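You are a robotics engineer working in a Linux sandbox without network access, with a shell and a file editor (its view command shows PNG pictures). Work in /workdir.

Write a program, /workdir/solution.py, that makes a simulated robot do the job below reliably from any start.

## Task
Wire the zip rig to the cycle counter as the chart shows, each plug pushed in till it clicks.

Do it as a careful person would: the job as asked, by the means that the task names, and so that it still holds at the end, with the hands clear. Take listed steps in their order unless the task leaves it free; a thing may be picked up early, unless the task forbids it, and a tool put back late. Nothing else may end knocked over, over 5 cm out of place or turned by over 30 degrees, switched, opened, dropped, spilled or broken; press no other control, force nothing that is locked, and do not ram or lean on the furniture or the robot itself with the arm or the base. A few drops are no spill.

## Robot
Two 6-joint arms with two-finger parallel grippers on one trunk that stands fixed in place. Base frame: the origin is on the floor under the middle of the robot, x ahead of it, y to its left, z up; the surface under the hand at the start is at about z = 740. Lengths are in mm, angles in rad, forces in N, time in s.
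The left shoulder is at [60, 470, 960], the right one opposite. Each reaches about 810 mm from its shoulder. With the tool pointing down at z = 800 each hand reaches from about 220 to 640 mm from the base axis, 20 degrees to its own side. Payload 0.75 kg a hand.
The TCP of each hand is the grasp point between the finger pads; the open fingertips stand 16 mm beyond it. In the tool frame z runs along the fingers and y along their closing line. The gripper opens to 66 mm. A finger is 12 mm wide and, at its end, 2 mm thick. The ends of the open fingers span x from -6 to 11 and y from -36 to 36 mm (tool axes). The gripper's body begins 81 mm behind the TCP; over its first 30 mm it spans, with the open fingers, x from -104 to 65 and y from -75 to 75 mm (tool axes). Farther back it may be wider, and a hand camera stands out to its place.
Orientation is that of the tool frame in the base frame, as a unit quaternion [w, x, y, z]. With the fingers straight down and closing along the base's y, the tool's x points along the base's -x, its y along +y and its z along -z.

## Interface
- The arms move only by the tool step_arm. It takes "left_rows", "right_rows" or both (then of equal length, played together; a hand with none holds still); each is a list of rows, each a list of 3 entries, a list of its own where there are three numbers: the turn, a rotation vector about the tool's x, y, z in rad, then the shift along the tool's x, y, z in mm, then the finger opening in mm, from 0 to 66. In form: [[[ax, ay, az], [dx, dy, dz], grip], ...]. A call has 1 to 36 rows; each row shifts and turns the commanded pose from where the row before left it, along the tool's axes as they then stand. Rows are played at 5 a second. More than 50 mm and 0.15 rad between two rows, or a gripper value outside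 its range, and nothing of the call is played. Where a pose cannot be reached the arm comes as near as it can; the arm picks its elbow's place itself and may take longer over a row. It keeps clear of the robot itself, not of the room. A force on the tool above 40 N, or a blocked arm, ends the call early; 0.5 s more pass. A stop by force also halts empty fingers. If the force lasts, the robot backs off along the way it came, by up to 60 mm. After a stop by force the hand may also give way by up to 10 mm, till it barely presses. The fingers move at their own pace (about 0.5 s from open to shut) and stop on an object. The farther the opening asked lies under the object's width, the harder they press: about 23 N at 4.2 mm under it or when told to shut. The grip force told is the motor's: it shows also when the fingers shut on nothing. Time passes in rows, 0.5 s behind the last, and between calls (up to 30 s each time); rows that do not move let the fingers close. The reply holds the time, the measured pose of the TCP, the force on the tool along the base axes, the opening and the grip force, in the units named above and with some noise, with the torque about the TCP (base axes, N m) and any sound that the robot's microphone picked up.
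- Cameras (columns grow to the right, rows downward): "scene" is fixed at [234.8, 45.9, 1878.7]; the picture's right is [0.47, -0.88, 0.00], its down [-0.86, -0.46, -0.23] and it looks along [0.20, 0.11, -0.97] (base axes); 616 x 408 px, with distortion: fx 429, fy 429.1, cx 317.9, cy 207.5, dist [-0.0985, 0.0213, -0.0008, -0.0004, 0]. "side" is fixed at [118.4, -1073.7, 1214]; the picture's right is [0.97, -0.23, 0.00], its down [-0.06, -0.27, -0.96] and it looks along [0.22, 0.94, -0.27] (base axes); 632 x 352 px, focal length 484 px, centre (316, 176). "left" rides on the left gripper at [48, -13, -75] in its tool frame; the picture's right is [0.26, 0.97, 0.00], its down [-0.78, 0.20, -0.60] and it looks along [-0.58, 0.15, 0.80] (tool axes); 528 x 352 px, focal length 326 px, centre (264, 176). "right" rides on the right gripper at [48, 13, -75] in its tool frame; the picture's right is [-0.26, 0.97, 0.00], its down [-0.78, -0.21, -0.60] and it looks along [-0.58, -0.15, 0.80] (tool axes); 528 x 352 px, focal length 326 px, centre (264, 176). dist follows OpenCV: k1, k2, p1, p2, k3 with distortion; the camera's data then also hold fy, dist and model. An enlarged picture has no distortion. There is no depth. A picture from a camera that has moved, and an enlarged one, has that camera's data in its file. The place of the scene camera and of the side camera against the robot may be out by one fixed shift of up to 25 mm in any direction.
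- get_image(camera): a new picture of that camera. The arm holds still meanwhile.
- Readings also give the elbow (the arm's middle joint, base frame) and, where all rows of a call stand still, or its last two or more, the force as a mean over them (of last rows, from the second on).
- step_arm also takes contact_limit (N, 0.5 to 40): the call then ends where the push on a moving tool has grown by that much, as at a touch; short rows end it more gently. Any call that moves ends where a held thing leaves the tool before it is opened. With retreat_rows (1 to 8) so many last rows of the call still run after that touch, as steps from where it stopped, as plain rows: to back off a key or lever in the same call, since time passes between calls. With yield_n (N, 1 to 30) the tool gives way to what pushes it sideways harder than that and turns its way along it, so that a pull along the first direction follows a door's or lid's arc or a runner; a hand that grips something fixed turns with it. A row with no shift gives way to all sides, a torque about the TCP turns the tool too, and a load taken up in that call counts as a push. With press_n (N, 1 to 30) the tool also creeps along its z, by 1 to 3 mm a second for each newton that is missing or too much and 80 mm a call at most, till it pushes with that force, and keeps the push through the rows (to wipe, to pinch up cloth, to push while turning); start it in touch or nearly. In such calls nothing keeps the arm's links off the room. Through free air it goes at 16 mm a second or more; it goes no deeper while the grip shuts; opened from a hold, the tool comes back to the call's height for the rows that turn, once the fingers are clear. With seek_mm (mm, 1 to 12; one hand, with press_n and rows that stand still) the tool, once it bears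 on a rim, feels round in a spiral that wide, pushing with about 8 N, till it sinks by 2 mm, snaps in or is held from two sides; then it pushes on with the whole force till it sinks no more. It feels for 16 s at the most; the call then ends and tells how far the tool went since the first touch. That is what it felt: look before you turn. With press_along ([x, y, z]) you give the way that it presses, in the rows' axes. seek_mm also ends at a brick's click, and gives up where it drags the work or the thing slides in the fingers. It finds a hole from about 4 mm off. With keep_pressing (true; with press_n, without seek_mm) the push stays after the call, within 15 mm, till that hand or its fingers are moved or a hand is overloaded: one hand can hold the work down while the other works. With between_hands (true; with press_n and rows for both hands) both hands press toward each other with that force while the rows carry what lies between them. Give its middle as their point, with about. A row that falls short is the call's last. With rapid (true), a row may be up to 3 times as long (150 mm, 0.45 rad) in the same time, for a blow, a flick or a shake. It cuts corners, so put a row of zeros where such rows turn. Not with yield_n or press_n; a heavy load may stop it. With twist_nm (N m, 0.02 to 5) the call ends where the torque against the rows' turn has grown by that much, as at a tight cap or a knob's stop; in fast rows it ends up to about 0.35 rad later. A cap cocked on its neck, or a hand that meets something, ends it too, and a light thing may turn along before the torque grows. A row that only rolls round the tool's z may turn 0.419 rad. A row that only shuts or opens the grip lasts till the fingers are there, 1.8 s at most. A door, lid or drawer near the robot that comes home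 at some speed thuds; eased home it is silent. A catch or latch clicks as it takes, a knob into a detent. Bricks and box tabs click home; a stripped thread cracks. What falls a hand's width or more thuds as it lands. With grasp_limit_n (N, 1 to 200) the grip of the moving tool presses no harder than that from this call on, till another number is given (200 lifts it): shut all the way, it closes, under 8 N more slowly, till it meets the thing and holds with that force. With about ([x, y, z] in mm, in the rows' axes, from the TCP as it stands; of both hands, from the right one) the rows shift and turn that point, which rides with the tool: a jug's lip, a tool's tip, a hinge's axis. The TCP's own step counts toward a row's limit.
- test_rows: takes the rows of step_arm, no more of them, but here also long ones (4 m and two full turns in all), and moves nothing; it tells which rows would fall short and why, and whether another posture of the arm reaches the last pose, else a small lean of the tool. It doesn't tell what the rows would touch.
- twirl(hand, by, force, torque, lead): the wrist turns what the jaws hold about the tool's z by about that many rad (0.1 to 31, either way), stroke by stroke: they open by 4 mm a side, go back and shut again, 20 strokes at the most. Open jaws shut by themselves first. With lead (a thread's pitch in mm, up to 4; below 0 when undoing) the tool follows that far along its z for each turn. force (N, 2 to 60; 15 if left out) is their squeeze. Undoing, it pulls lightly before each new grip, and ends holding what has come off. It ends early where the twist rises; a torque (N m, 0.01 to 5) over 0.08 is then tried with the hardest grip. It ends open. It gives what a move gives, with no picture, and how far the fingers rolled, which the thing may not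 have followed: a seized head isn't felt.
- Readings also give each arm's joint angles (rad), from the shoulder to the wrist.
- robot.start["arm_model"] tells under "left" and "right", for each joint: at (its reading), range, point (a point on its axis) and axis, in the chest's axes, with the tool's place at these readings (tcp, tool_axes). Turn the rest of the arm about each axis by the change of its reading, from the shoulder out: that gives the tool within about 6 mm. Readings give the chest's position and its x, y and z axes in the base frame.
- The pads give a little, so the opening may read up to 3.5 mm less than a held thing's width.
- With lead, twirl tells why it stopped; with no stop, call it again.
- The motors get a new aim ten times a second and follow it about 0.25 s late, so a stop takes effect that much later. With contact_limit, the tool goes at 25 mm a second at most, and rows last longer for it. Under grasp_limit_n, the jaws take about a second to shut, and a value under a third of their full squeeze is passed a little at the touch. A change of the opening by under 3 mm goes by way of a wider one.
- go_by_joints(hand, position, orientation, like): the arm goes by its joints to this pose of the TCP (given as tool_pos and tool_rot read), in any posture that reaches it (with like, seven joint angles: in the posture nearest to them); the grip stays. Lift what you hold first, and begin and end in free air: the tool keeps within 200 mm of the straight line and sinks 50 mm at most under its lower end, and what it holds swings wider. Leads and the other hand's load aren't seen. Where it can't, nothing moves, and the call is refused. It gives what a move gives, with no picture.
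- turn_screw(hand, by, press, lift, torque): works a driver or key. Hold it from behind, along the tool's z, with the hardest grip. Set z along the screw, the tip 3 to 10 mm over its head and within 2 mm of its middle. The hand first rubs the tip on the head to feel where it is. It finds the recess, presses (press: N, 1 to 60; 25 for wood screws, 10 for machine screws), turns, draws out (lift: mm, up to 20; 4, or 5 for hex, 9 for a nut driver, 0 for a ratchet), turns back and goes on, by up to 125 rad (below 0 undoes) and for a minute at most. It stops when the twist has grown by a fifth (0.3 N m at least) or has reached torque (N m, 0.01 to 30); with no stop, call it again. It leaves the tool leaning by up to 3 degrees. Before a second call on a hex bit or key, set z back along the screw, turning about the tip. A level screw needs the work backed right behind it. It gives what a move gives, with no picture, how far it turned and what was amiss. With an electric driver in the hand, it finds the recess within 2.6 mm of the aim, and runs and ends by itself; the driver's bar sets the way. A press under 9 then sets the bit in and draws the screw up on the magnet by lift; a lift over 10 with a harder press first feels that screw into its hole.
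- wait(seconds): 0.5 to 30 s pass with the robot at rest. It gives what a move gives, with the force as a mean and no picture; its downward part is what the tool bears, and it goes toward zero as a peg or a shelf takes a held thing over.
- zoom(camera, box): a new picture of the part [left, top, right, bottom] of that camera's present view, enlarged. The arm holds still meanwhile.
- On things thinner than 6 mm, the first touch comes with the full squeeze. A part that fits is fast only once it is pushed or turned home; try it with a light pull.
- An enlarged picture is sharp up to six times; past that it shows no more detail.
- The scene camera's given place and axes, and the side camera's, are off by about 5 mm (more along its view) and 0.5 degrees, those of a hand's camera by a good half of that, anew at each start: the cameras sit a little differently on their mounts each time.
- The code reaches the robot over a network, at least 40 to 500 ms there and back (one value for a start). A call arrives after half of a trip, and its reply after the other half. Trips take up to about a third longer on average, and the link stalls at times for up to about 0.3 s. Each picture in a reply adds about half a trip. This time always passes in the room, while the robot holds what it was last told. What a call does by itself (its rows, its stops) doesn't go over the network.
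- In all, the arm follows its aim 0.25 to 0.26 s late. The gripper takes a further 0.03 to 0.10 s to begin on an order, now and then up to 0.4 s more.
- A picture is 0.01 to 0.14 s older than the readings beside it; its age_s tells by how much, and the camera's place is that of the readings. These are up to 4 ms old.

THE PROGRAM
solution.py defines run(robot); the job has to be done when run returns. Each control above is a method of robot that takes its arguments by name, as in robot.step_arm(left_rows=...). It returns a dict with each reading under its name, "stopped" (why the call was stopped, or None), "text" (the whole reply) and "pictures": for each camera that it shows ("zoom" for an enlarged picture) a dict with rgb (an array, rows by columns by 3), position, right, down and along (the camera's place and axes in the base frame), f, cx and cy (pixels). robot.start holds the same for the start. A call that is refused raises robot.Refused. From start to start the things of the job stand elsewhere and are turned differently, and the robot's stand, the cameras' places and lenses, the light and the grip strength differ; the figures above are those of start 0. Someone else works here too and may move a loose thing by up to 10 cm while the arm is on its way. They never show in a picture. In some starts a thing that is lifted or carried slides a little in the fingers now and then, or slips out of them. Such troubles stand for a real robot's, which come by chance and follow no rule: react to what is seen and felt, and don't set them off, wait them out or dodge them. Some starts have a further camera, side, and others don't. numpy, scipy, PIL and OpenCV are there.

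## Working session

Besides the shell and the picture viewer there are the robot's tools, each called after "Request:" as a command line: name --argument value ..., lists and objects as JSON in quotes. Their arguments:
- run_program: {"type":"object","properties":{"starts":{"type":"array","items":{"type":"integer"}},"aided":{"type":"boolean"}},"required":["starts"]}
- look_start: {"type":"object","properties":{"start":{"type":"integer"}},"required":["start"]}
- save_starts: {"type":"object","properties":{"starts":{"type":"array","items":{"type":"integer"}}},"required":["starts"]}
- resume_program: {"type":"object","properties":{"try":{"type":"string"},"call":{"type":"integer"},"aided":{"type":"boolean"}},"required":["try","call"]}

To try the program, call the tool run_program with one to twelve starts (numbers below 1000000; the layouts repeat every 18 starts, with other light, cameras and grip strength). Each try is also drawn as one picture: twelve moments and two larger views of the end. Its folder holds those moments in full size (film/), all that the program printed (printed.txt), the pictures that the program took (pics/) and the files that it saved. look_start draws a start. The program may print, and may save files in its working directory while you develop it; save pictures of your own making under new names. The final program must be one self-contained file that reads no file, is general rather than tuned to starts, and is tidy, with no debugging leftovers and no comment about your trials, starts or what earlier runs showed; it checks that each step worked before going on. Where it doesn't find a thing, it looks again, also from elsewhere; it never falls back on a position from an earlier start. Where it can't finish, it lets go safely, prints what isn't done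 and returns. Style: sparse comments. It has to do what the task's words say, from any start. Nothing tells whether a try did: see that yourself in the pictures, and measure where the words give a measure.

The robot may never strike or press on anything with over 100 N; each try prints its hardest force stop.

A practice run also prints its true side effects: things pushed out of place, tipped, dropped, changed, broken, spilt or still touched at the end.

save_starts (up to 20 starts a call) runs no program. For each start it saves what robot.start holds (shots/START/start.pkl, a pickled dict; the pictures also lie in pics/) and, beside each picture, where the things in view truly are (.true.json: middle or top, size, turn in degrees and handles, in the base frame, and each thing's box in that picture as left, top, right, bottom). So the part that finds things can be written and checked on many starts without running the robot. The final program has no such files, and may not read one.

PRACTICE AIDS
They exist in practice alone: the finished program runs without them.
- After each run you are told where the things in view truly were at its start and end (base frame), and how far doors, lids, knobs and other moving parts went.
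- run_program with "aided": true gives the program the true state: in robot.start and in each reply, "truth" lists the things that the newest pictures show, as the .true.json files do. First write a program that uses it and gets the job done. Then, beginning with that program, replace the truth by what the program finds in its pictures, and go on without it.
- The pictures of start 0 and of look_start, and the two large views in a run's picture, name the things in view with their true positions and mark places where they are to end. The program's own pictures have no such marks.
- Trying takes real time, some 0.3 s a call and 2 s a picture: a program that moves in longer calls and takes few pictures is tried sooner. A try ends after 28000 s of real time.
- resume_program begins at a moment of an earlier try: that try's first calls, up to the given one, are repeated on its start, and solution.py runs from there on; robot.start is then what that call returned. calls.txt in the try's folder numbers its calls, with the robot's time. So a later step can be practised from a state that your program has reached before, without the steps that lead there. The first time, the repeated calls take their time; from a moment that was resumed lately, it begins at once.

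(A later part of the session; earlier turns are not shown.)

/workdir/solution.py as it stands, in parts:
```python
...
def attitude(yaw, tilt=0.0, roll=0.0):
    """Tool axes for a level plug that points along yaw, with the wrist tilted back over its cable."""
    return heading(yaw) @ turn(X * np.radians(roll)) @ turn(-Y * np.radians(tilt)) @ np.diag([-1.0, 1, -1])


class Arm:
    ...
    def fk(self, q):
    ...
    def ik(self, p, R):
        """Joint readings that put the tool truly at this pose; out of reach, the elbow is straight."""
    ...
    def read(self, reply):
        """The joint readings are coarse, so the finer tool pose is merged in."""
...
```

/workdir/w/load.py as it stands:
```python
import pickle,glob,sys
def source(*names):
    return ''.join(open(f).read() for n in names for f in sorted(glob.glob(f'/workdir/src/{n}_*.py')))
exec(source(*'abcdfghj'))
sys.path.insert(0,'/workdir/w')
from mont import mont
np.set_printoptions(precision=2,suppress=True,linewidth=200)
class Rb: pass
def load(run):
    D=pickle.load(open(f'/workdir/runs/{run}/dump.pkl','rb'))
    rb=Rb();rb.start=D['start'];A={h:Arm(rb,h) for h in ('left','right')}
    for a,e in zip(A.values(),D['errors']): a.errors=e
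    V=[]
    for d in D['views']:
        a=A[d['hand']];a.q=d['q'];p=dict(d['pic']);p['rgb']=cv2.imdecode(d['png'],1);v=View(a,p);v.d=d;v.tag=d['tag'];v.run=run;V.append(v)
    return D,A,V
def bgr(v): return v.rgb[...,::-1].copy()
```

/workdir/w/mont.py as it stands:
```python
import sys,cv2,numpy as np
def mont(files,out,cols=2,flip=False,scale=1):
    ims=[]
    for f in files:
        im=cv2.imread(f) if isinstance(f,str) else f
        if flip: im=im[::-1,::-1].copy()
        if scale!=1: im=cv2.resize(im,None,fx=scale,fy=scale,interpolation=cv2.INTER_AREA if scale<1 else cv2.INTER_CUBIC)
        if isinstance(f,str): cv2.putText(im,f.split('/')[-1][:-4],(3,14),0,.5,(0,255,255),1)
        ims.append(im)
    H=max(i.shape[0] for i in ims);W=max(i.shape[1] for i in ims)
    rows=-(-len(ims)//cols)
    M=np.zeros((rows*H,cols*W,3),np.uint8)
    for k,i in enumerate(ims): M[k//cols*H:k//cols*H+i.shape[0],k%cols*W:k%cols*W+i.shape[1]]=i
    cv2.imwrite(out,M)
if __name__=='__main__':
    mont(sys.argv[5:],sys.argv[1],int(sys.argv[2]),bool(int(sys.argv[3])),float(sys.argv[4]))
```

Request:
run_program --starts '[0,6,1]' --aided true

```text
start 0: the program ran to its end; ended at 745 s after 511 calls; force stops 0; side effects: none; picture: runs/020_start0/film.png
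truly, at the start (base frame, mm): red lead middle [449.0, 62.0, 744.0]; red plug middle [402.0, 390.0, 747.0], turned 9.0 degrees; red plug middle [505.0, -265.0, 747.0], turned -171.0 degrees; yellow lead middle [342.0, 285.0, 743.0]; yellow plug middle [388.0, 615.0, 747.0], turned -8.0 degrees; yellow plug middle [298.0, -45.0, 747.0], turned 173.0 degrees; green lead middle [455.0, 216.0, 743.0]; green plug middle [451.0, 545.0, 747.0], turned 3.0 degrees; green plug middle [432.0, -114.0, 747.0], turned -174.0 degrees; white lead middle [303.0, 101.0, 743.0]; white plug middle [258.0, 430.0, 747.0], turned 8.0 degrees; white plug middle [349.0, -229.0, 747.0], turned -172.0 degrees; orange lead middle [508.0, 246.0, 743.0]; orange plug middle [529.0, 578.0, 747.0], turned -4.0 degrees; orange plug middle [522.0, -85.0, 747.0], turned -171.0 degrees
truly, at the end (base frame, mm): red lead middle [424.0, 206.0, 755.0]; red plug middle [566.0, 425.0, 780.0], turned -90.0 degrees; red plug middle [567.0, 25.0, 780.0], turned -89.0 degrees; yellow lead middle [400.0, 253.0, 757.0]; yellow plug middle [567.0, 380.0, 780.0], turned -90.0 degrees; yellow plug middle [567.0, 115.0, 780.0], turned -90.0 degrees; green lead middle [423.0, 151.0, 756.0]; green plug middle [567.0, 335.0, 780.0], turned -90.0 degrees; green plug middle [567.0, -65.0, 780.0], turned -91.0 degrees; white lead middle [395.0, 174.0, 759.0]; white plug middle [567.0, 290.0, 780.0], turned -89.0 degrees; white plug middle [567.0, 70.0, 780.0], turned -90.0 degrees; orange lead middle [407.0, 148.0, 755.0]; orange plug middle [567.0, 245.0, 780.0], turned -90.0 degrees; orange plug middle [567.0, -20.0, 780.0], turned -90.0 degrees
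heard: snap
[454]   aim 30.0 f 12 -> 31.6 off [-0.1 -0.   0.2] [ 0.5 -0.4 -0.3] F [-26.    8.5  -1.4] w 12.7 
[455]   aim 30.0 f 12 -> 31.5 off [-0.1 -0.   0.1] [ 0.4 -0.4 -0.2] F [-24.9   8.   -1.1] w 12.7 
[456]   aim 31.5 f 0 -> 31.0 off [ 0.2 -0.2  0.7] [-1.4  1.   1.4] F [ 1.9 -1.2 -3.2] w 12.7 
[459] after True 0.92 [ 0.9 -0.1  0.6]
[460] == 4 white [263.3 420.7 746.9] [574.7 287.1 780. ]
[472] grip left [30.  8.] False
[473] pre 0.99 [264.1 463.1 747.7] [1.5 1.3 0.8] 0.08
[477] down [-0.2 -1.8 -1.7] [ 2.  -2.   3.5]
[478] width 13.1 [-0.7 -1.1 -1.1]
[479] roll 0
[482] hold 0.84 [ 0.6 -0.9 -1.1] [-0.9  0.4  0.3] ring [ 0.   0.2 -0.6]
[487]   ready [0.6 0.9 0.1] [-4.7  2.3  4.2] [ 0.4  0.5  1.9 -0.7  0.4  1.2]
[488]   aim 5.0 f 0 -> 1.9 off [ 0.1 -1.1 -1.3] [0.1 0.3 0.2] F [-13.4   5.    4.2] w 13.1 
[489]   aim 4.9 f 0 -> 2.0 off [ 0.1 -1.1 -1.2] [0.1 0.4 0.1] F [-12.    4.8   3.5] w 13.1 
[490]   aim 5.0 f 2 -> 5.1 off [-0.   0.5 -0. ] [ 0.2 -0.2 -0.2] F [-5.9  2.4  1.5] w 13.1 
[491]   aim 8.1 f 2 -> 5.9 off [-0.   0.3  0.1] [ 0.2 -0.1 -0.3] F [-10.7   2.7   1.3] w 13.1 
[492]   aim 8.9 f 4 -> 8.9 off [-0.   0.7 -0. ] [ 0.3 -0.2 -0.5] F [-7.2  1.   1. ] w 13.1 
[493]   aim 11.9 f 4 -> 10.7 off [-0.   0.2 -0.2] [-0.2 -0.2 -0.2] F [-12.6   3.    1.3] w 13.1 
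[494]   aim 13.7 f 6 -> 14.0 off [-0.   0.3 -0.1] [-0.1 -0.1 -0.3] F [-12.5   4.1   1.2] w 13.1 
[495]   aim 17.0 f 6 -> 16.1 off [0.  0.3 0. ] [-0.1  0.  -0.3] F [-13.6   2.8   0.5] w 13.1 
[496]   aim 19.1 f 6 -> 17.7 off [ 0.   0.1 -0.3] [-0.1  0.1 -0.2] F [-14.8   3.1   2.1] w 13.1 
[497]   aim 20.7 f 8 -> 19.6 off [ 0.   0.  -0.2] [ 0.3  0.1 -0. ] F [-18.5   4.6   3.3] w 13.1 
[498]   aim 22.6 f 10 -> 20.6 off [-0.  -0.2 -0.4] [ 0.5 -0.1 -0.2] F [-19.9   3.4   5.6] w 13.1 
[499]   aim 23.6 f 12 -> 22.7 off [-0.1  0.  -0.3] [ 0.4 -0.3 -0.4] F [-18.7   2.1   2.9] w 13.1 
[500]   aim 25.7 f 12 -> 25.9 off [-0.  -0.  -0.3] [ 0.3 -0.2 -0.5] F [-20.7   2.7   1.8] w 13.1 
[501]   aim 28.9 f 12 -> 28.1 off [-0.  -0.  -0.3] [ 0.1 -0.2 -0.3] F [-19.8   3.8   1.3] w 13.1 
   [502] >> heard: snap
[502]   aim 30.0 f 12 -> 29.8 off [-0.1  0.1 -0.3] [-0.  -0.3 -0.2] F [-20.6   2.5   1.3] w 13.1 
[503]   aim 30.0 f 12 -> 30.1 off [-0.1  0.1 -0.4] [-0.  -0.3 -0.2] F [-18.5   1.9  -0.8] w 13.1 
[504]   aim 30.1 f 0 -> 29.9 off [ 0.  -0.3  0.4] [-0.7  0.2  1. ] F [ 2.6  0.5 -6.5] w 13.1 
[507] after True 0.78 [-0.9 -0.4  0.5]
seated [True, True, True, True, True, True, True, True, True, True] cpu 21.368292037

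start 6: the program ran to its end; ended at 630 s after 489 calls; force stops 0; side effects: none; picture: runs/020_start6/film.png
truly, at the start (base frame, mm): red lead middle [387.0, 198.0, 744.0]; red plug middle [374.0, 530.0, 747.0], turned 2.0 degrees; red plug middle [397.0, -133.0, 747.0], turned -174.0 degrees; yellow lead middle [330.0, 87.0, 743.0]; yellow plug middle [318.0, 420.0, 747.0], turned 2.0 degrees; yellow plug middle [344.0, -245.0, 747.0], turned -177.0 degrees; green lead middle [523.0, 126.0, 743.0]; green plug middle [518.0, 459.0, 747.0], turned 1.0 degrees; green plug middle [528.0, -207.0, 747.0], turned -179.0 degrees; white lead middle [346.0, 205.0, 743.0]; white plug middle [343.0, 538.0, 747.0], turned 0.0 degrees; white plug middle [366.0, -127.0, 747.0], turned -172.0 degrees; orange lead middle [398.0, 89.0, 743.0]; orange plug middle [364.0, 416.0, 747.0], turned -4.0 degrees; orange plug middle [420.0, -238.0, 747.0], turned 173.0 degrees
truly, at the end (base frame, mm): red lead middle [420.0, 220.0, 756.0]; red plug middle [567.0, 425.0, 780.0], turned -90.0 degrees; red plug middle [567.0, 25.0, 780.0], turned -90.0 degrees; yellow lead middle [399.0, 249.0, 758.0]; yellow plug middle [567.0, 380.0, 780.0], turned -90.0 degrees; yellow plug middle [566.0, 115.0, 780.0], turned -89.0 degrees; green lead middle [421.0, 133.0, 755.0]; green plug middle [567.0, 335.0, 780.0], turned -90.0 degrees; green plug middle [567.0, -65.0, 780.0], turned -90.0 degrees; white lead middle [402.0, 156.0, 757.0]; white plug middle [567.0, 290.0, 780.0], turned -90.0 degrees; white plug middle [567.0, 70.0, 780.0], turned -90.0 degrees; orange lead middle [399.0, 116.0, 757.0]; orange plug middle [567.0, 245.0, 780.0], turned -90.0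 degrees; orange plug middle [567.0, -20.0, 780.0], turned -90.0 degrees
f [-0.  -0.1 -1.8] [-0.3 -0.5  0.4] F [-8.3  1.   3.5] w 13.3 
[437]   aim 25.6 f 10 -> 23.0 off [-0.  -0.2 -1.6] [-0.2 -0.3  0.4] F [-25.  -13.6   4.7] w 13.3 
[438]   aim 26.0 f 12 -> 27.4 off [-0.2 -1.4 -0.9] [-0.3 -1.1  0.3] F [-24.8 -13.3   1.5] w 13.2 
   [439] >> heard: snap
[439]   aim 30.0 f 12 -> 31.0 off [-0.1 -1.4 -0.3] [-0.2 -0.4  0.1] F [-28.4 -15.    2.3] w 13.2 
[440]   aim 30.0 f 12 -> 31.0 off [-0.1 -1.5 -0.3] [-0.2 -0.3  0. ] F [-26.6 -14.4   1.6] w 13.2 
[441]   aim 31.0 f 0 -> 30.6 off [ 0.1 -0.2  0.5] [ 0.6  0.9 -0.6] F [-14.7 -17.   -0.8] w 13.2 
[444] after True 0.8 [-0.  -1.   0.1]
[445] == rig yellow [ 340.8 -240.3  746.8] [576.1 105.7 780. ]
[453] grip left [30.  0.] False
[454] pre 0.85 [ 326.1 -143.2  746.3] [-1.2 -0.3 -0.3] -0.66
[458] down [-0.9 -0.5 -0.2] [-8.5 17.   3.5]
[459] width 12.9 [-1.2 -0.2  0.2]
[460] roll 0
[463] hold 0.86 [ 0.2  0.3 -1.9] [-0.1 -0.1  0.2] ring [ 0.   0.9 -0.6]
[468]   ready [ 0.3  0.  -1. ] [ 11.  -10.   -5.6] [ 0.8  0.8  1.3 -0.5  0.7  1.1]
[469]   aim 5.0 f 0 -> 2.0 off [-0.1 -1.   0.6] [-0.2 -0.2 -0.1] F [-9.   7.8  3.3] w 12.9 
[470]   aim 5.0 f 0 -> 3.4 off [-0.   0.1  0.4] [ 0.5 -0.  -0.1] F [-10.    8.7   3.1] w 12.9 
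[471]   aim 6.4 f 2 -> 6.7 off [-0.   0.8 -0. ] [ 0.4 -0.1 -0.2] F [-9.5  6.6  1.3] w 12.9 
[472]   aim 9.7 f 2 -> 10.4 off [-0.1  0.8 -0.5] [ 0.2 -0.3 -0.1] F [-8.7  5.   1.8] w 12.9 
[473]   aim 13.4 f 2 -> 12.4 off [-0.   0.7 -0.3] [ 0. -0. -0.] F [-14.2   9.9   2.7] w 12.9 
[474]   aim 15.4 f 4 -> 16.7 off [-0.1  0.6 -0.4] [ 0.2 -0.3 -0.2] F [-13.6   8.4   2.7] w 12.9 
[475]   aim 19.7 f 4 -> 19.6 off [-0.   0.6 -0.5] [ 0.4 -0.2 -0.3] F [-15.6   6.8   4.3] w 12.9 
[476]   aim 22.6 f 4 -> 20.4 off [ 0.   0.3 -0.4] [ 0.2  0.1 -0. ] F [-22.2  14.    4.2] w 12.9 
[477]   aim 23.4 f 6 -> 21.5 off [ 0.   0.  -0.4] [ 0.2  0.1 -0.2] F [-25.   13.    4.6] w 12.9 
[478]   aim 24.5 f 8 -> 24.4 off [-0.   0.2 -0.6] [ 0.5 -0.2 -0.5] F [-19.2   7.6   1.7] w 12.9 
[479]   aim 27.4 f 8 -> 27.1 off [-0.1  0.2 -0.6] [ 0.5 -0.5 -0.7] F [-20.2   8.2   3.2] w 12.9 
   [480] >> heard: snap
[480]   aim 30.0 f 8 -> 30.0 off [-0.1 -0.1 -0.8] [ 0.4 -0.4 -0.2] F [-22.8  10.7   1.1] w 12.9 
[481]   aim 30.0 f 8 -> 30.3 off [-0.1 -0.1 -0.7] [ 0.4 -0.4 -0.2] F [-22.7  10.    0.8] w 12.9 
[482]   aim 30.3 f 0 -> 30.5 off [ 0.1  0.1 -0. ] [-1.   0.6  1. ] F [-0.7 -0.2 -1.7] w 12.9 
[485] after True 1.0 [-1.4  0.4  0.3]
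seated [True, True, True, True, True, True, True, True, True, True] cpu 19.170394111

start 1: the program ran to its end; ended at 843 s after 856 calls; force stops 0; side effects: none; picture: runs/020_start1/film.png
truly, at the start (base frame, mm): red lead middle [341.0, 56.0, 743.0]; red plug middle [354.0, 389.0, 747.0], turned -8.0 degrees; red plug middle [325.0, -276.0, 747.0], turned 177.0 degrees; yellow lead middle [212.0, -29.0, 743.0]; yellow plug middle [198.0, 303.0, 747.0], turned 3.0 degrees; yellow plug middle [227.0, -362.0, 747.0], turned -177.0 degrees; green lead middle [446.0, 42.0, 743.0]; green plug middle [492.0, 372.0, 747.0], turned -8.0 degrees; green plug middle [400.0, -288.0, 747.0], turned 172.0 degrees; white lead middle [318.0, 119.0, 744.0]; white plug middle [393.0, 438.0, 747.0], turned -6.0 degrees; white plug middle [268.0, -207.0, 747.0], turned 169.0 degrees; orange lead middle [379.0, -49.0, 743.0]; orange plug middle [409.0, 283.0, 747.0], turned -5.0 degrees; orange plug middle [350.0, -380.0, 747.0], turned 175.0 degrees
truly, at the end (base frame, mm): red lead middle [369.0, 66.0, 756.0]; red plug middle [516.0, 275.0, 780.0], turned -90.0 degrees; red plug middle [517.0, -125.0, 780.0], turned -90.0 degrees; yellow lead middle [251.0, 78.0, 749.0]; yellow plug middle [200.0, 341.0, 747.0], turned -24.0 degrees; yellow plug middle [517.0, -35.0, 780.0], turned -91.0 degrees; green lead middle [372.0, -12.0, 754.0]; green plug middle [517.0, 185.0, 780.0], turned -90.0 degrees; green plug middle [517.0, -215.0, 780.0], turned -90.0 degrees; white lead middle [346.0, 37.0, 756.0]; white plug middle [516.0, 140.0, 780.0], turned -90.0 degrees; white plug middle [517.0, -80.0, 780.0], turned -91.0 degrees; orange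 lead middle [360.0, 4.0, 756.0]; orange plug middle [516.0, 95.0, 780.0], turned -90.0 degrees; orange plug middle [517.0, -170.0, 780.0], turned -90.0 degrees
.  -0.2 -0.1] [-0.4 -0.1  0.2] F [-16.5  -7.    6.1] w 13.0 
[431]   aim 22.0 f 8 -> 20.4 off [-0.  -0.2 -0.2] [-0.5 -0.2  0.3] F [-22.  -11.2   4.8] w 13.0 
[432]   aim 23.4 f 10 -> 24.2 off [-0.1 -0.5 -0.2] [-0.3 -0.7  0.6] F [-22.1  -8.4   5.4] w 13.0 
[433]   aim 27.2 f 10 -> 27.9 off [-0.1 -0.1 -0.1] [-0.4 -0.6  0.3] F [-26.  -13.1   4.8] w 13.0 
   [434] >> heard: snap
[434]   aim 30.0 f 10 -> 29.2 off [-0.   0.   0.2] [-0.2 -0.2  0.1] F [-27.4 -14.6   5.5] w 13.1 
[435]   aim 30.0 f 10 -> 29.2 off [-0.   0.2  0.2] [-0.2 -0.1  0. ] F [-27.8 -13.5   5.9] w 13.1 
[436]   aim 29.2 f 0 -> 29.2 off [0.2 0.6 1. ] [ 1.1  1.1 -1.2] F [-4.7 -6.8  0.9] w 13.0 
[439] after True 0.81 [-0.6  0.3  1.2]
[440] == rig yellow [ 225.5 -350.6  746.8] [518.7 -31.5 780. ]
[482] grip right [ 30. -15.] False
[483] pre 0.67 [ 225.  -351.2  747.1] [-0.3 -0.6  0.3] -0.7
[486] down [ 0.4  1.1 -2. ] [0.3 2.2 3.9]
[487] width 13.1 [-0.   0.8 -1.6]
[488] roll 0
[491] hold 0.95 [ 0.7 -0.4  1. ] [-0.1  1.5 -0.8] ring [-0.   0.4  0.3]
[496]   ready [-0.3  0.4 -1.3] [ 7.4 10.6 -6.9] [ 1.   0.9  1.2 -0.6  0.8  1.3]
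[497]   aim 5.0 f 0 -> 2.9 off [ 0.1 -0.7  0.2] [-0.1  0.2 -0.1] F [ -9.3 -10.6   3.1] w 13.1 
[498]   aim 5.9 f 0 -> 4.8 off [ 0.  -0.6 -0.1] [-0.1  0.2 -0.1] F [ -9.7 -13.1   1.7] w 13.1 
[499]   aim 7.8 f 2 -> 8.6 off [-0.1 -0.9 -0.2] [-0.4 -0.3  0.4] F [-9.4 -9.7  2.4] w 13.1 
[500]   aim 11.6 f 2 -> 10.3 off [-0.  -0.7 -0.5] [-0.5 -0.2  0.5] F [-14.  -13.7   3.1] w 13.1 
[501]   aim 13.3 f 4 -> 12.7 off [-0.1 -0.8 -0.5] [-0.5 -0.2  0.5] F [-14.4 -11.9   2.6] w 13.1 
[502]   aim 15.7 f 4 -> 16.4 off [-0.1 -0.5 -0.4] [-0.4 -0.5  0.2] F [-15.4 -13.8   2.5] w 13.1 
[503]   aim 19.4 f 4 -> 17.4 off [-0.  -0.2 -0.6] [-0.5 -0.  -0.1] F [-18.2 -13.6   6.5] w 13.1 
[504]   aim 20.4 f 6 -> 18.7 off [ 0.  -0.5 -0.5] [-0.4 -0.   0.3] F [-15.8  -5.6   2.9] w 13.1 
[505]   aim 21.7 f 8 -> 19.7 off [-0.1 -0.3 -0.4] [-0.6 -0.3  0.4] F [-20.4 -10.7   4.6] w 13.1 
[506]   aim 22.7 f 10 -> 25.3 off [-0.2 -0.8  0.1] [-0.2 -1.   0.8] F [-18.5  -8.    0.4] w 13.1 
   [507] >> heard: snap
[507]   aim 28.3 f 10 -> 29.7 off [-0.3 -0.6  0.1] [-0.4 -1.1  0.5] F [-25.1 -15.2   1.6] w 13.1 
[508]   aim 30.0 f 10 -> 29.8 off [-0.2 -0.3  0.3] [-0.7 -0.8  0.4] F [-28.3 -17.4   3.2] w 13.1 
[509]   aim 29.8 f 0 -> 30.0 off [0.2 0.2 1. ] [ 0.7  0.7 -0.8] F [-1.   0.3  0.7] w 13.1 
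[512] after True 1.0 [-0.5  0.4  0.8]
seated [True, False, True, True, True, True, True, True, True, True] cpu 32.640588479
```

```bash
cd /workdir; for s in 0 6 1; do echo "--- $s"; grep -vE "aim |ready|heard: snap|\] roll" runs/020_start$s/printed.txt | cut -c1-200 | head -120 | awk 'BEGIN{ORS=""} /==/{print "\n"} {print $0 " | "}' | cut -c1-420; echo; done; ls runs/020_start1 | head
```

```text
--- 0
[87] [('white', array([263.3, 426.6, 746.8]), 99, np.float64(1.0)), ('red', array([408. , 389.2, 746.7]), 100, np.float64(1.0)), ('orange', array([528. , 580.5, 746.7]), 87, np.float64(1.0)), ('yellow | 
[87] == rig orange [519.6 -76.7 746.8] [571.2 -23.  780. ] | [95] grip left [38. 15.] False | [96] pre 0.96 [517.3 -79.5 745.9] [-1.9 -1.8 -0.8] -0.1 | [100] down [-0.7 -2.  -1.5] [-14.1  13.3   4.9] | [101] width 13.7 [-2.5 -0.8 -1.6] | [105] hold 0.82 [-3.3 -1.3 -2.8] [-1.9  2.9  0.6] ring [ 0.   0.7 -0.5] | [127] after True 0.88 [-0.4  0.5  0.8] | 
[128] == 5 orange [528.  580.5 746.7] [574.7 242.1 780. ] | [134] grip left [22.  0.] False | [135] pre 1.0 [531.  547.7 746. ] [ 0.8  1.  -0.7] -0.07 | [138] down [ 0.7 -0.  -2.1] [-2.3 -1.   3.2] | [139] width 13.1 [ 0.6 -0.3 -1.5] | [143] hold 0.97 [ 1.  -0.5 -3.2] [1.4 2.6 1.1] ring [ 0.   0.4 -1. ] | [165] after True 0.94 [-1.   0.1  0.6] | 
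[166] == 3 green [455.3 534.6 747. ] [574.6 332.1 780. ] | [172] grip left [22.  0.] False | [173] pre 1.0 [456.  536.8 745.7] [ 0.5  2.1 -1.3] 0.2 | [177] down [-1.  -0.7 -0.6] [ 2.2 -0.6  2.7] | [178] width 13.0 [-1.4 -0.6 -0.3] | [182] hold 0.85 [-1.3 -1.1 -1.3] [-0.8  0.8  0.7] ring [ 0.   0.3 -0.5] | [206] after True 0.96 [-0.3 -0.3  0.4] | 
[207] == 1 red [406.2 379.7 746.6] [574.5 422.1 780. ] | [213] grip left [22.  0.] False | [214] pre 1.0 [404.8 381.1 746.1] [ 0.7  2.1 -0.6] 0.32 | [217] down [-0.6 -0.2  0.9] [ 1.  -2.6  4.4] | [218] width 12.9 [-0.9  0.   1.2] | [222] hold 0.89 [-1.6 -0.9  1. ] [-0.2  1.4  0.9] ring [ 0.   0.  -0.3] | [247] after True 1.0 [-0.5  0.3  0.2] | 
[248] == 2 yellow [389.4 601.7 746.8] [574.6 377.1 780. ] | [254] grip left [22.  0.] False | [255] pre 1.0 [391.5 602.7 746.3] [ 0.9  1.3 -0.4] 0.31 | [257] down [-0.3 -1.5  0. ] [-5.6 -1.5  4.2] | [258] width 12.9 [-1.  -1.7  0.2] | [262] hold 0.99 [-0.8 -0.8 -1.4] [ 0.5  1.4 -0.2] ring [ 0.   0.2 -0.3] | [286] after True 0.99 [ 0.2 -0.1  0.5] | 
[287] == rig red [ 502.4 -256.6  746.6] [571.3  22.  780. ] | red lead, socket rig: the plug has gone from its place | 
[295] == rig green [ 429.8 -106.1  747. ] [571. -68. 780.] | [301] grip right [22.  0.] False | [302] pre 0.2 [ 428.  -102.5  746.9] [-1.8  3.6 -0.1] -19.49 | green lead, socket rig: the plug isn't where it was seen | 
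[304] == rig red [ 470.9 -151.1  746.6] [571.3  22.  780. ] | [310] grip right [30.  0.] False | [311] pre 0.89 [ 469.6 -149.8  746.4] [-0.5  1.1 -0.2] -0.16 | [314] down [ 1.1  0.6 -0.9] [-2.5 -0.4  5.2] | [315] width 13.0 [ 1.   0.6 -0.8] | [319] hold 0.83 [-0.4 -1.5 -0. ] [-0.8  0.2 -0.9] ring [ 0.   0.9 -0.5] | [341] after True 0.91 [-1.5  0.5  0.6] | 
[342] == rig green [ 426.1 -172.2  746.7] [571. -68. 780.] | [348] grip right [30.  0.] False | [349] pre 0.96 [ 426.5 -166.4  746.6] [-0.9  1.3 -0.5] 0.0 | [351] down [ 0.2 -0.4 -0.8] [1.  1.7 4.6] | [352] width 13.2 [ 0.1 -0.9 -0.2] | [356] hold 0.97 [-1.  -1.5 -0.3] [-0.1 -0.  -1.1] ring [ 0.   0.1 -0.5] | [378] after True 0.87 [-1.   0.8  0.7] | 
[379] == rig white [ 346.4 -221.3  746.8] [571.5  67.  780. ] | [385] grip right [38.  0.] False | [386] pre 0.94 [ 345.8 -218.5  747.1] [-0.6  2.8  0.3] 0.25 | [389] down [ 0.   0.9 -0.6] [1.2 2.  3.1] | [390] width 13.1 [ 0.1  0.3 -0. ] | [394] hold 0.78 [-0.7 -1.   0.3] [-0.4 -0.2 -0.7] ring [ 0.   0.7 -0.4] | [417] after True 0.76 [-1.7  0.2  1.5] | 
[418] == rig yellow [298.5 -59.3 746.7] [571.7 112.  780. ] | [426] grip left [30.  0.] False | [427] pre 1.0 [293.2 -52.1 748.7] [-2.6  2.7  2. ] -0.08 | [429] down [-1.3 -0.4 -0.5] [-3.9  9.8  4.5] | [430] width 12.7 [-2.4 -0.4 -0.6] | [434] hold 0.94 [-0.3 -0.8 -3.7] [-1.6  2.3  0.6] ring [ 0.   0.8 -0.1] | [459] after True 0.92 [ 0.9 -0.1  0.6] | 
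[460] == 4 white [263.3 420.7 746.9] [574.7 287.1 780. ] | [472] grip left [30.  8.] False | [473] pre 0.99 [264.1 463.1 747.7] [1.5 1.3 0.8] 0.08 | [477] down [-0.2 -1.8 -1.7] [ 2.  -2.   3.5] | [478] width 13.1 [-0.7 -1.1 -1.1] | [482] hold 0.84 [ 0.6 -0.9 -1.1] [-0.9  0.4  0.3] ring [ 0.   0.2 -0.6] | [507] after True 0.78 [-0.9 -0.4  0.5] | seated [True, True, True, True, True, True, True, True, True, True] cpu 2

--- 6
[87] [('orange', array([372. , 408.2, 746.8]), 87, np.float64(1.0)), ('yellow', array([328. , 412.4, 746.6]), 90, np.float64(1.0)), ('white', array([350.9, 531.2, 746.8]), 90, np.float64(0.91)), ('red | 
[87] == rig green [ 524.2 -205.6  746.8] [573.2 -74.3 780. ] | [93] grip right [22.  0.] False | [94] pre 0.87 [ 524.4 -207.5  745.4] [-0.7 -2.5 -1.5] -0.31 | [98] down [ 0.2 -2.2  0.5] [-8.7 -5.6  3.9] | [99] width 12.9 [ 0.1 -2.2  0.9] | [103] hold 0.89 [-0.5  0.3 -0.3] [ 0.2 -0.4 -1. ] ring [-0.  -0.6 -1.2] | [124] after True 1.0 [-1.  -0.2  0.2] | 
[125] == rig orange [ 418.6 -234.8  746.8] [573.9 -29.3 780. ] | [131] grip right [30.  0.] False | [132] pre 0.95 [ 417.2 -236.4  745.6] [-0.5 -1.2 -1.1] 0.03 | [136] down [0.4 0.7 0.6] [1.2 2.1 2.6] | [137] width 13.0 [0.2 0.5 0.8] | [141] hold 0.97 [-0.  -0.1  0. ] [-0.6 -0.2 -1.8] ring [-0.  -0.9 -0.8] | [161] after True 1.0 [-0.8 -0.4  0.2] | 
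[162] == rig red [ 395.3 -128.8  746.7] [574.6  15.7 780. ] | [170] grip left [30.  0.] False | [171] pre 1.0 [ 390.8 -122.7  746.7] [-0.6 -0.3  0. ] 0.19 | [175] down [-1.8  1.  -3.9] [-10.2  16.8   3.4] | [176] width 13.1 [-2.8  0.8 -4. ] | [180] hold 0.91 [ 2.4  0.7 -6.1] [0.9 0.2 0.8] ring [ 0.   0.5 -0.5] | [202] after True 1.0 [-0.4  0.6  0.6] | 
[203] == 3 green [526.  453.3 746.6] [580.4 325.9 780. ] | [209] grip left [22. -8.] False | [210] pre 0.96 [527.1 448.2 746.2] [ 1.   1.8 -0.6] 0.04 | [212] down [-0.6  0.5 -0.1] [ 0.2 -0.3  4.1] | [213] width 13.2 [-1.   0.7  0.6] | [217] hold 0.89 [-0.2 -0.   0.1] [-1.1  1.   0.2] ring [ 0.   1.  -0.8] | [243] after True 0.92 [-1.6  1.   0.1] | 
[244] == 1 red [382.7 519.4 746.7] [581.6 415.9 780. ] | [250] grip left [22.  0.] False | [251] pre 0.95 [384.  520.1 745.7] [ 0.6  2.1 -0.9] 1.04 | [253] down [ 0.2 -0.3 -0.1] [ 0.5 -1.5  9. ] | [254] width 13.0 [ 0.1 -0.3 -0.1] | [258] hold 0.8 [-0.1  0.3 -1.7] [ 0.6  0.8 -0.3] ring [ 0.   1.4 -1.1] | [283] after True 0.9 [-1.2  1.2  0.3] | 
[284] == 4 white [350.9 531.2 746.8] [579.7 280.9 780. ] | [290] grip left [30.  0.] False | [291] pre 0.95 [353.  525.2 747.1] [0.  0.4 0.4] 1.39 | [293] down [ 1.1 -2.8 -0.6] [-6.1 -1.7  8.9] | [294] width 13.1 [ 0.9 -3.5 -0.5] | [298] hold 0.8 [ 1.4 -0.1 -1.5] [-0.1  0.5  0.3] ring [ 0.   0.7 -1. ] | [320] after True 1.0 [-1.8  0.7  0.6] | 
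[321] == 5 orange [367.6 454.6 746.9] [579.1 235.9 780. ] | [327] grip left [30.  0.] False | [328] pre 1.0 [368.4 455.7 746.3] [ 0.6  2.  -0.5] 1.01 | [330] down [ 0.3 -0.3 -0.4] [ 1.  -2.9  5.7] | [331] width 13.2 [ 0.2 -1.  -0.3] | [335] hold 0.92 [-0.3 -0.5  0.2] [-1.2 -0.5  0.5] ring [ 0.   0.6 -0.5] | [358] after True 0.99 [-2.   0.2  0.9] | 
[359] == 2 yellow [325.  403.6 746.7] [581.  370.9 780. ] | [365] grip left [22.  0.] False | [366] pre 0.95 [325.5 403.8 747. ] [0.  0.1 0.4] 1.14 | [370] down [-1.  -2.1  0.5] [ 0.7 -1.5  5.6] | [371] width 13.2 [-1.1 -1.9  0.6] | [375] hold 0.97 [-1.2 -0.1 -0. ] [-0.1  2.4  1.5] ring [ 0.   1.1 -0.9] | [401] after True 0.89 [-1.3  0.6  0.6] | 
[402] == rig white [ 363.5 -122.1  746.7] [575.4  60.7 780. ] | [411] grip right [30.  0.] False | [412] pre 0.78 [ 369.9 -184.5  746.7] [-0.6 -1.9 -0.1] -0.5 | [415] down [-1.3 -0.4 -1. ] [0.7 1.5 2.8] | [416] width 13.2 [-1.5 -0.3 -0.6] | [420] hold 0.74 [ 0.2 -0.2 -2.2] [ 0.1  0.3 -1.3] ring [-0.  -1.4 -0.4] | [444] after True 0.8 [-0.  -1.   0.1] | 
[445] == rig yellow [ 340.8 -240.3  746.8] [576.1 105.7 780. ] | [453] grip left [30.  0.] False | [454] pre 0.85 [ 326.1 -143.2  746.3] [-1.2 -0.3 -0.3] -0.66 | [458] down [-0.9 -0.5 -0.2] [-8.5 17.   3.5] | [459] width 12.9 [-1.2 -0.2  0.2] | [463] hold 0.86 [ 0.2  0.3 -1.9] [-0.1 -0.1  0.2] ring [ 0.   0.9 -0.6] | [485] after True 1.0 [-1.4  0.4  0.3] | seated [True, True, True, True, True, True, True, True, True,

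--- 1
[88] [('orange', array([400.9, 274.8, 746.7]), 84, np.float64(0.99)), ('yellow', array([191.4, 295.2, 746.5]), 93, np.float64(0.99)), ('green', array([482.4, 364. , 746.6]), 83, np.float64(0.98)), ('r | 
[88] == rig green [ 398.5 -275.4  746.8] [ 520.1 -211.5  780. ] | [94] grip right [30.  0.] False | [95] pre 0.89 [ 398.3 -276.6  746.4] [-0.4 -1.6 -0.5] 0.24 | [97] down [ 0.6 -0.3 -0.7] [4.6 5.7 5.9] | [98] width 12.9 [ 0.5 -1.6 -0.8] | [102] hold 0.94 [ 0.6 -0.8  0.6] [ 0.8  0.4 -1.5] ring [ 0.  -0.1 -0.5] | [124] after True 1.0 [-1.4  0.3  0.8] | 
[125] == rig orange [ 350.  -368.4  746.8] [ 519.8 -166.5  780. ] | [131] grip right [30.  0.] False | [132] pre 1.0 [ 349.2 -369.7  746.1] [-0.8 -1.6 -0.7] -0.76 | [134] down [ 0.2 -0.3 -0.3] [2.8 3.  5.5] | [135] width 13.3 [ 0.  -2.5 -0.1] | [139] hold 0.98 [ 0.2 -0.9 -0.5] [ 0.2 -0.2  0.2] ring [ 0.  -0.1 -0.5] | [163] after True 0.9 [-1.4  0.4  1. ] | 
[164] == 3 green [482.4 364.  746.6] [516.7 188.6 780. ] | [173] grip left [ 30. -15.] False | [174] pre 1.0 [482.6 356.  745.5] [-1.3  0.3 -1.3] -0.04 | [177] down [ 0.3  0.5 -0.7] [-7.   4.2  4.9] | [178] width 14.3 [-0.3 -0.7 -0.5] | [182] hold 0.8 [ 4.   1.1 -4.7] [ 1.6 -3.   0.9] ring [ 0.  -0.2 -1. ] | [207] after True 0.97 [ 0.1 -0.2 -0.1] | 
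[208] == 5 orange [406.6 309.9 746.6] [517.4  98.6 780. ] | [214] grip left [30.  0.] False | [215] pre 1.0 [405.1 309.6 746.4] [-1.1  0.2 -0.3] 1.14 | [219] down [ 0.3  0.1 -0.9] [ 2.1 -2.4  3.6] | [220] width 13.4 [ 0.2  0.2 -0.3] | [224] hold 0.81 [ 3.5  0.8 -3.1] [-0.1 -4.1  0.6] ring [ 0.  -0.1 -0.9] | [246] after True 1.0 [-1.  -0.1  0.5] | 
[247] == 4 white [386.6 431.3 747.1] [517.  143.6 780. ] | [253] grip left [30.  0.] False | [254] pre 0.93 [384.4 427.6 746.9] [-1.  -1.2 -0.1] 0.97 | [257] down [ 0.6 -1.  -0.8] [ 2.  -1.7  4.1] | [258] width 13.1 [ 0.8 -0.6 -0.4] | [262] hold 0.77 [ 3.7  0.6 -1.5] [ 0.  -0.1  1. ] ring [-0.   0.1 -1. ] | [284] after True 0.99 [-1.3 -0.4  0.6] | 
[285] == 1 red [347.1 382.5 746.7] [515.9 278.6 780. ] | [291] grip left [30.  0.] False | [292] pre 1.0 [345.7 383.1 745. ] [-1.6  0.7 -1.7] 0.98 | [294] down [0.2 0.3 0.3] [ 0.6 -2.3  3. ] | [295] width 13.0 [-0.5  0.3  1. ] | [299] hold 0.84 [ 0.7  0.6 -1.1] [ 0.1 -0.3  0.9] ring [ 0.   0.1 -0.9] | [322] after True 1.0 [-0.6 -0.1  0.2] | 
[323] == 2 yellow [191.4 295.2 746.5] [516.3 233.6 780. ] | [359] grip left [30. 21.] True | [360] pre 0.73 [191.4 294.1 748. ] [ 0.  -1.1  1.4] 0.39 |    [363] >> left hand out of reach, approached as far as the arm can: row 3 (row 3: the arm would meet the robot's body; short by 4.0 mm and 0.0 rad) | yellow lead, socket 2: the left hand fell short of its aim | 
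[365] == rig red [ 323.5 -264.   746.7] [ 519.4 -121.5  780. ] | [374] grip right [30.  0.] False | [375] pre 0.9 [ 323.9 -265.4  746.1] [-0.4 -2.1 -0.6] -0.87 | [377] down [ 0.1 -0.7 -0.4] [-0.2  2.3  3.8] | [378] width 12.9 [-0.1 -1.8 -0.1] | [382] hold 0.79 [ 1.3 -1.1 -0.9] [-0.  -0.9 -0.9] ring [ 0.  -0.1 -0.1] | [403] after True 1.0 [-0.5 -0.   0.6] | 
[404] == rig white [ 265.9 -222.5  747.1] [519.1 -76.5 780. ] | [410] grip right [30.  0.] False | [411] pre 0.81 [ 265.5 -222.8  747.9] [-0.5 -0.2  0.9] 0.23 | [413] down [-0.4  0.5  0.5] [0.2 1.7 3.4] | [414] width 13.0 [-0.6  0.8  0.9] | [418] hold 0.78 [-0.5 -0.2  0.8] [-0.   0.7 -0.6] ring [-0.   0.2  0.1] | [439] after True 0.81 [-0.6  0.3  1.2] | 
[440] == rig yellow [ 225.5 -350.6  746.8] [518.7 -31.5 780. ] | [482] grip right [ 30. -15.] False | [483] pre 0.67 [ 225.  -351.2  747.1] [-0.3 -0.6  0.3] -0.7 | [486] down [ 0.4  1.1 -2. ] [0.3 2.2 3.9] | [487] width 13.1 [-0.   0.8 -1.6] | [491] hold 0.95 [ 0.7 -0.4  1. ] [-0.1  1.5 -0.8] ring [-0.   0.4  0.3] | [512] after True 1.0 [-0.5  0.4  0.8] | seated [True, False, True, True, True, True, True, True, True,

calls.txt
dump.pkl
film
film.png
pics
printed.txt
solution.py
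```

View /workdir/runs/020_start0/film.png

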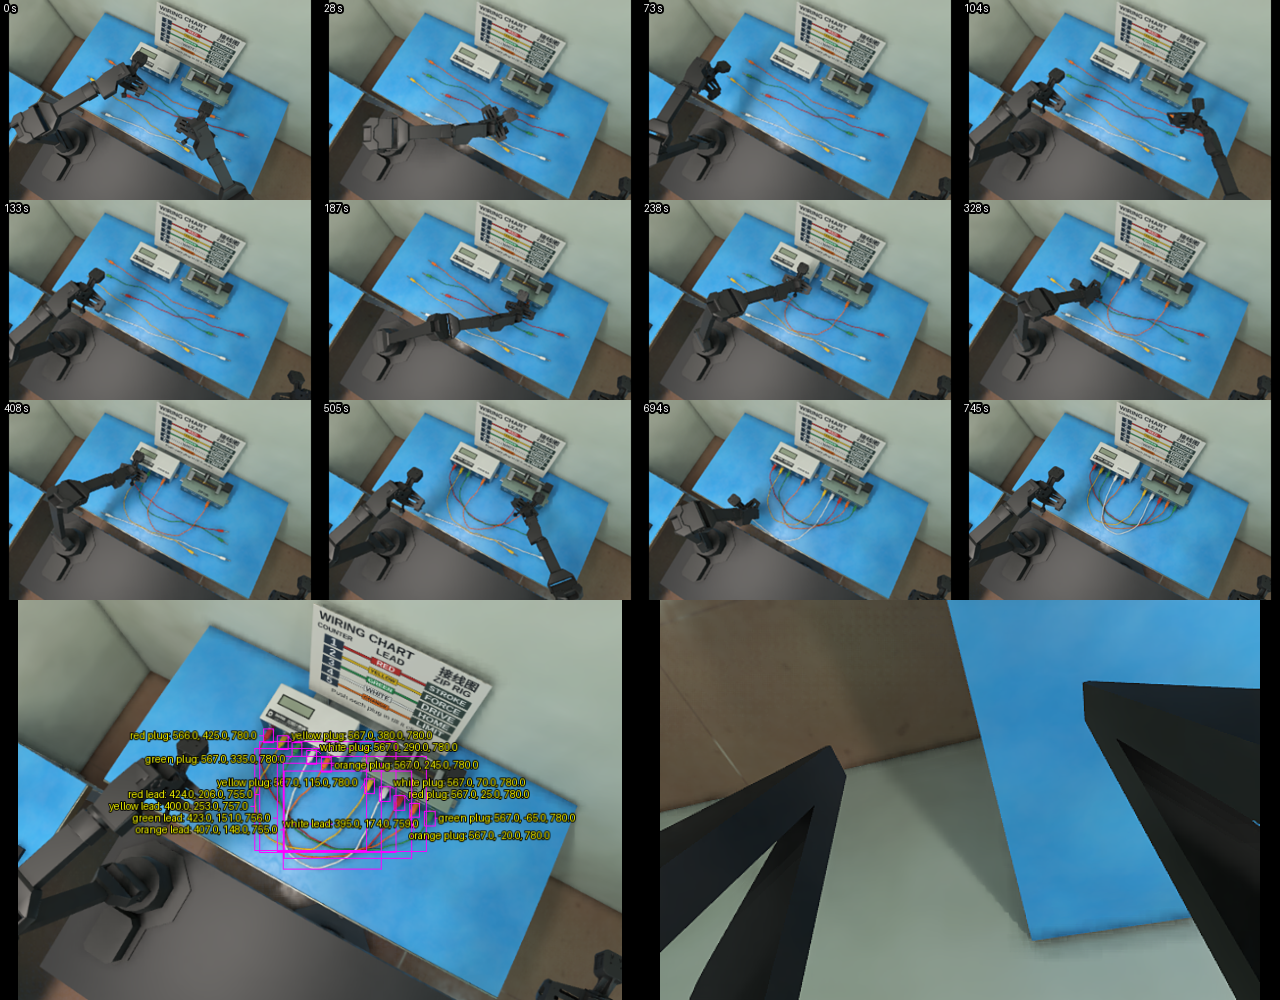

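```bash
cd /workdir; cp solution.py dev/sol020.py; cat > w/c1.py <<'E'
exec(open('/workdir/w/load.py').read())
ims=[]
for r in ('020_start0','020_start1','020_start6'):
    D,A,V=load(r)
    ims+=[bgr(V[i])[::-1,::-1].copy() for i in (0,1,4)]
    for a in A.values():
        for y in (300,500):
            R=attitude(90*a.side,0,25*a.side);p=np.array([200,y*a.side,760.]);q=a.ik(p,R);print(r,a.name,a.fk(q)[0]-p,end=' ')
    print()
mont(ims,'w/m.png',3)
E
python3 w/c1.py
```

```text
020_start0 left [-0.24 -3.13  2.92] 020_start0 left [-3.92 -5.71  1.2 ] 020_start0 right [ 1.28  0.39 -1.18] 020_start0 right [ 2.69 -1.26 -0.81] 
020_start1 left [ 5.46 -5.48 -1.13] 020_start1 left [ 7.88 -1.22 -1.86] 020_start1 right [ 2.6  -1.57 -1.06] 020_start1 right [ 1.15 -1.93 -0.84] 
020_start6 left [-4.44  4.29  3.02] 020_start6 left [-8.98 -0.57  2.87] 020_start6 right [ 4.04  7.83 -1.89] 020_start6 right [ 7.97  4.14 -2.76] 
```

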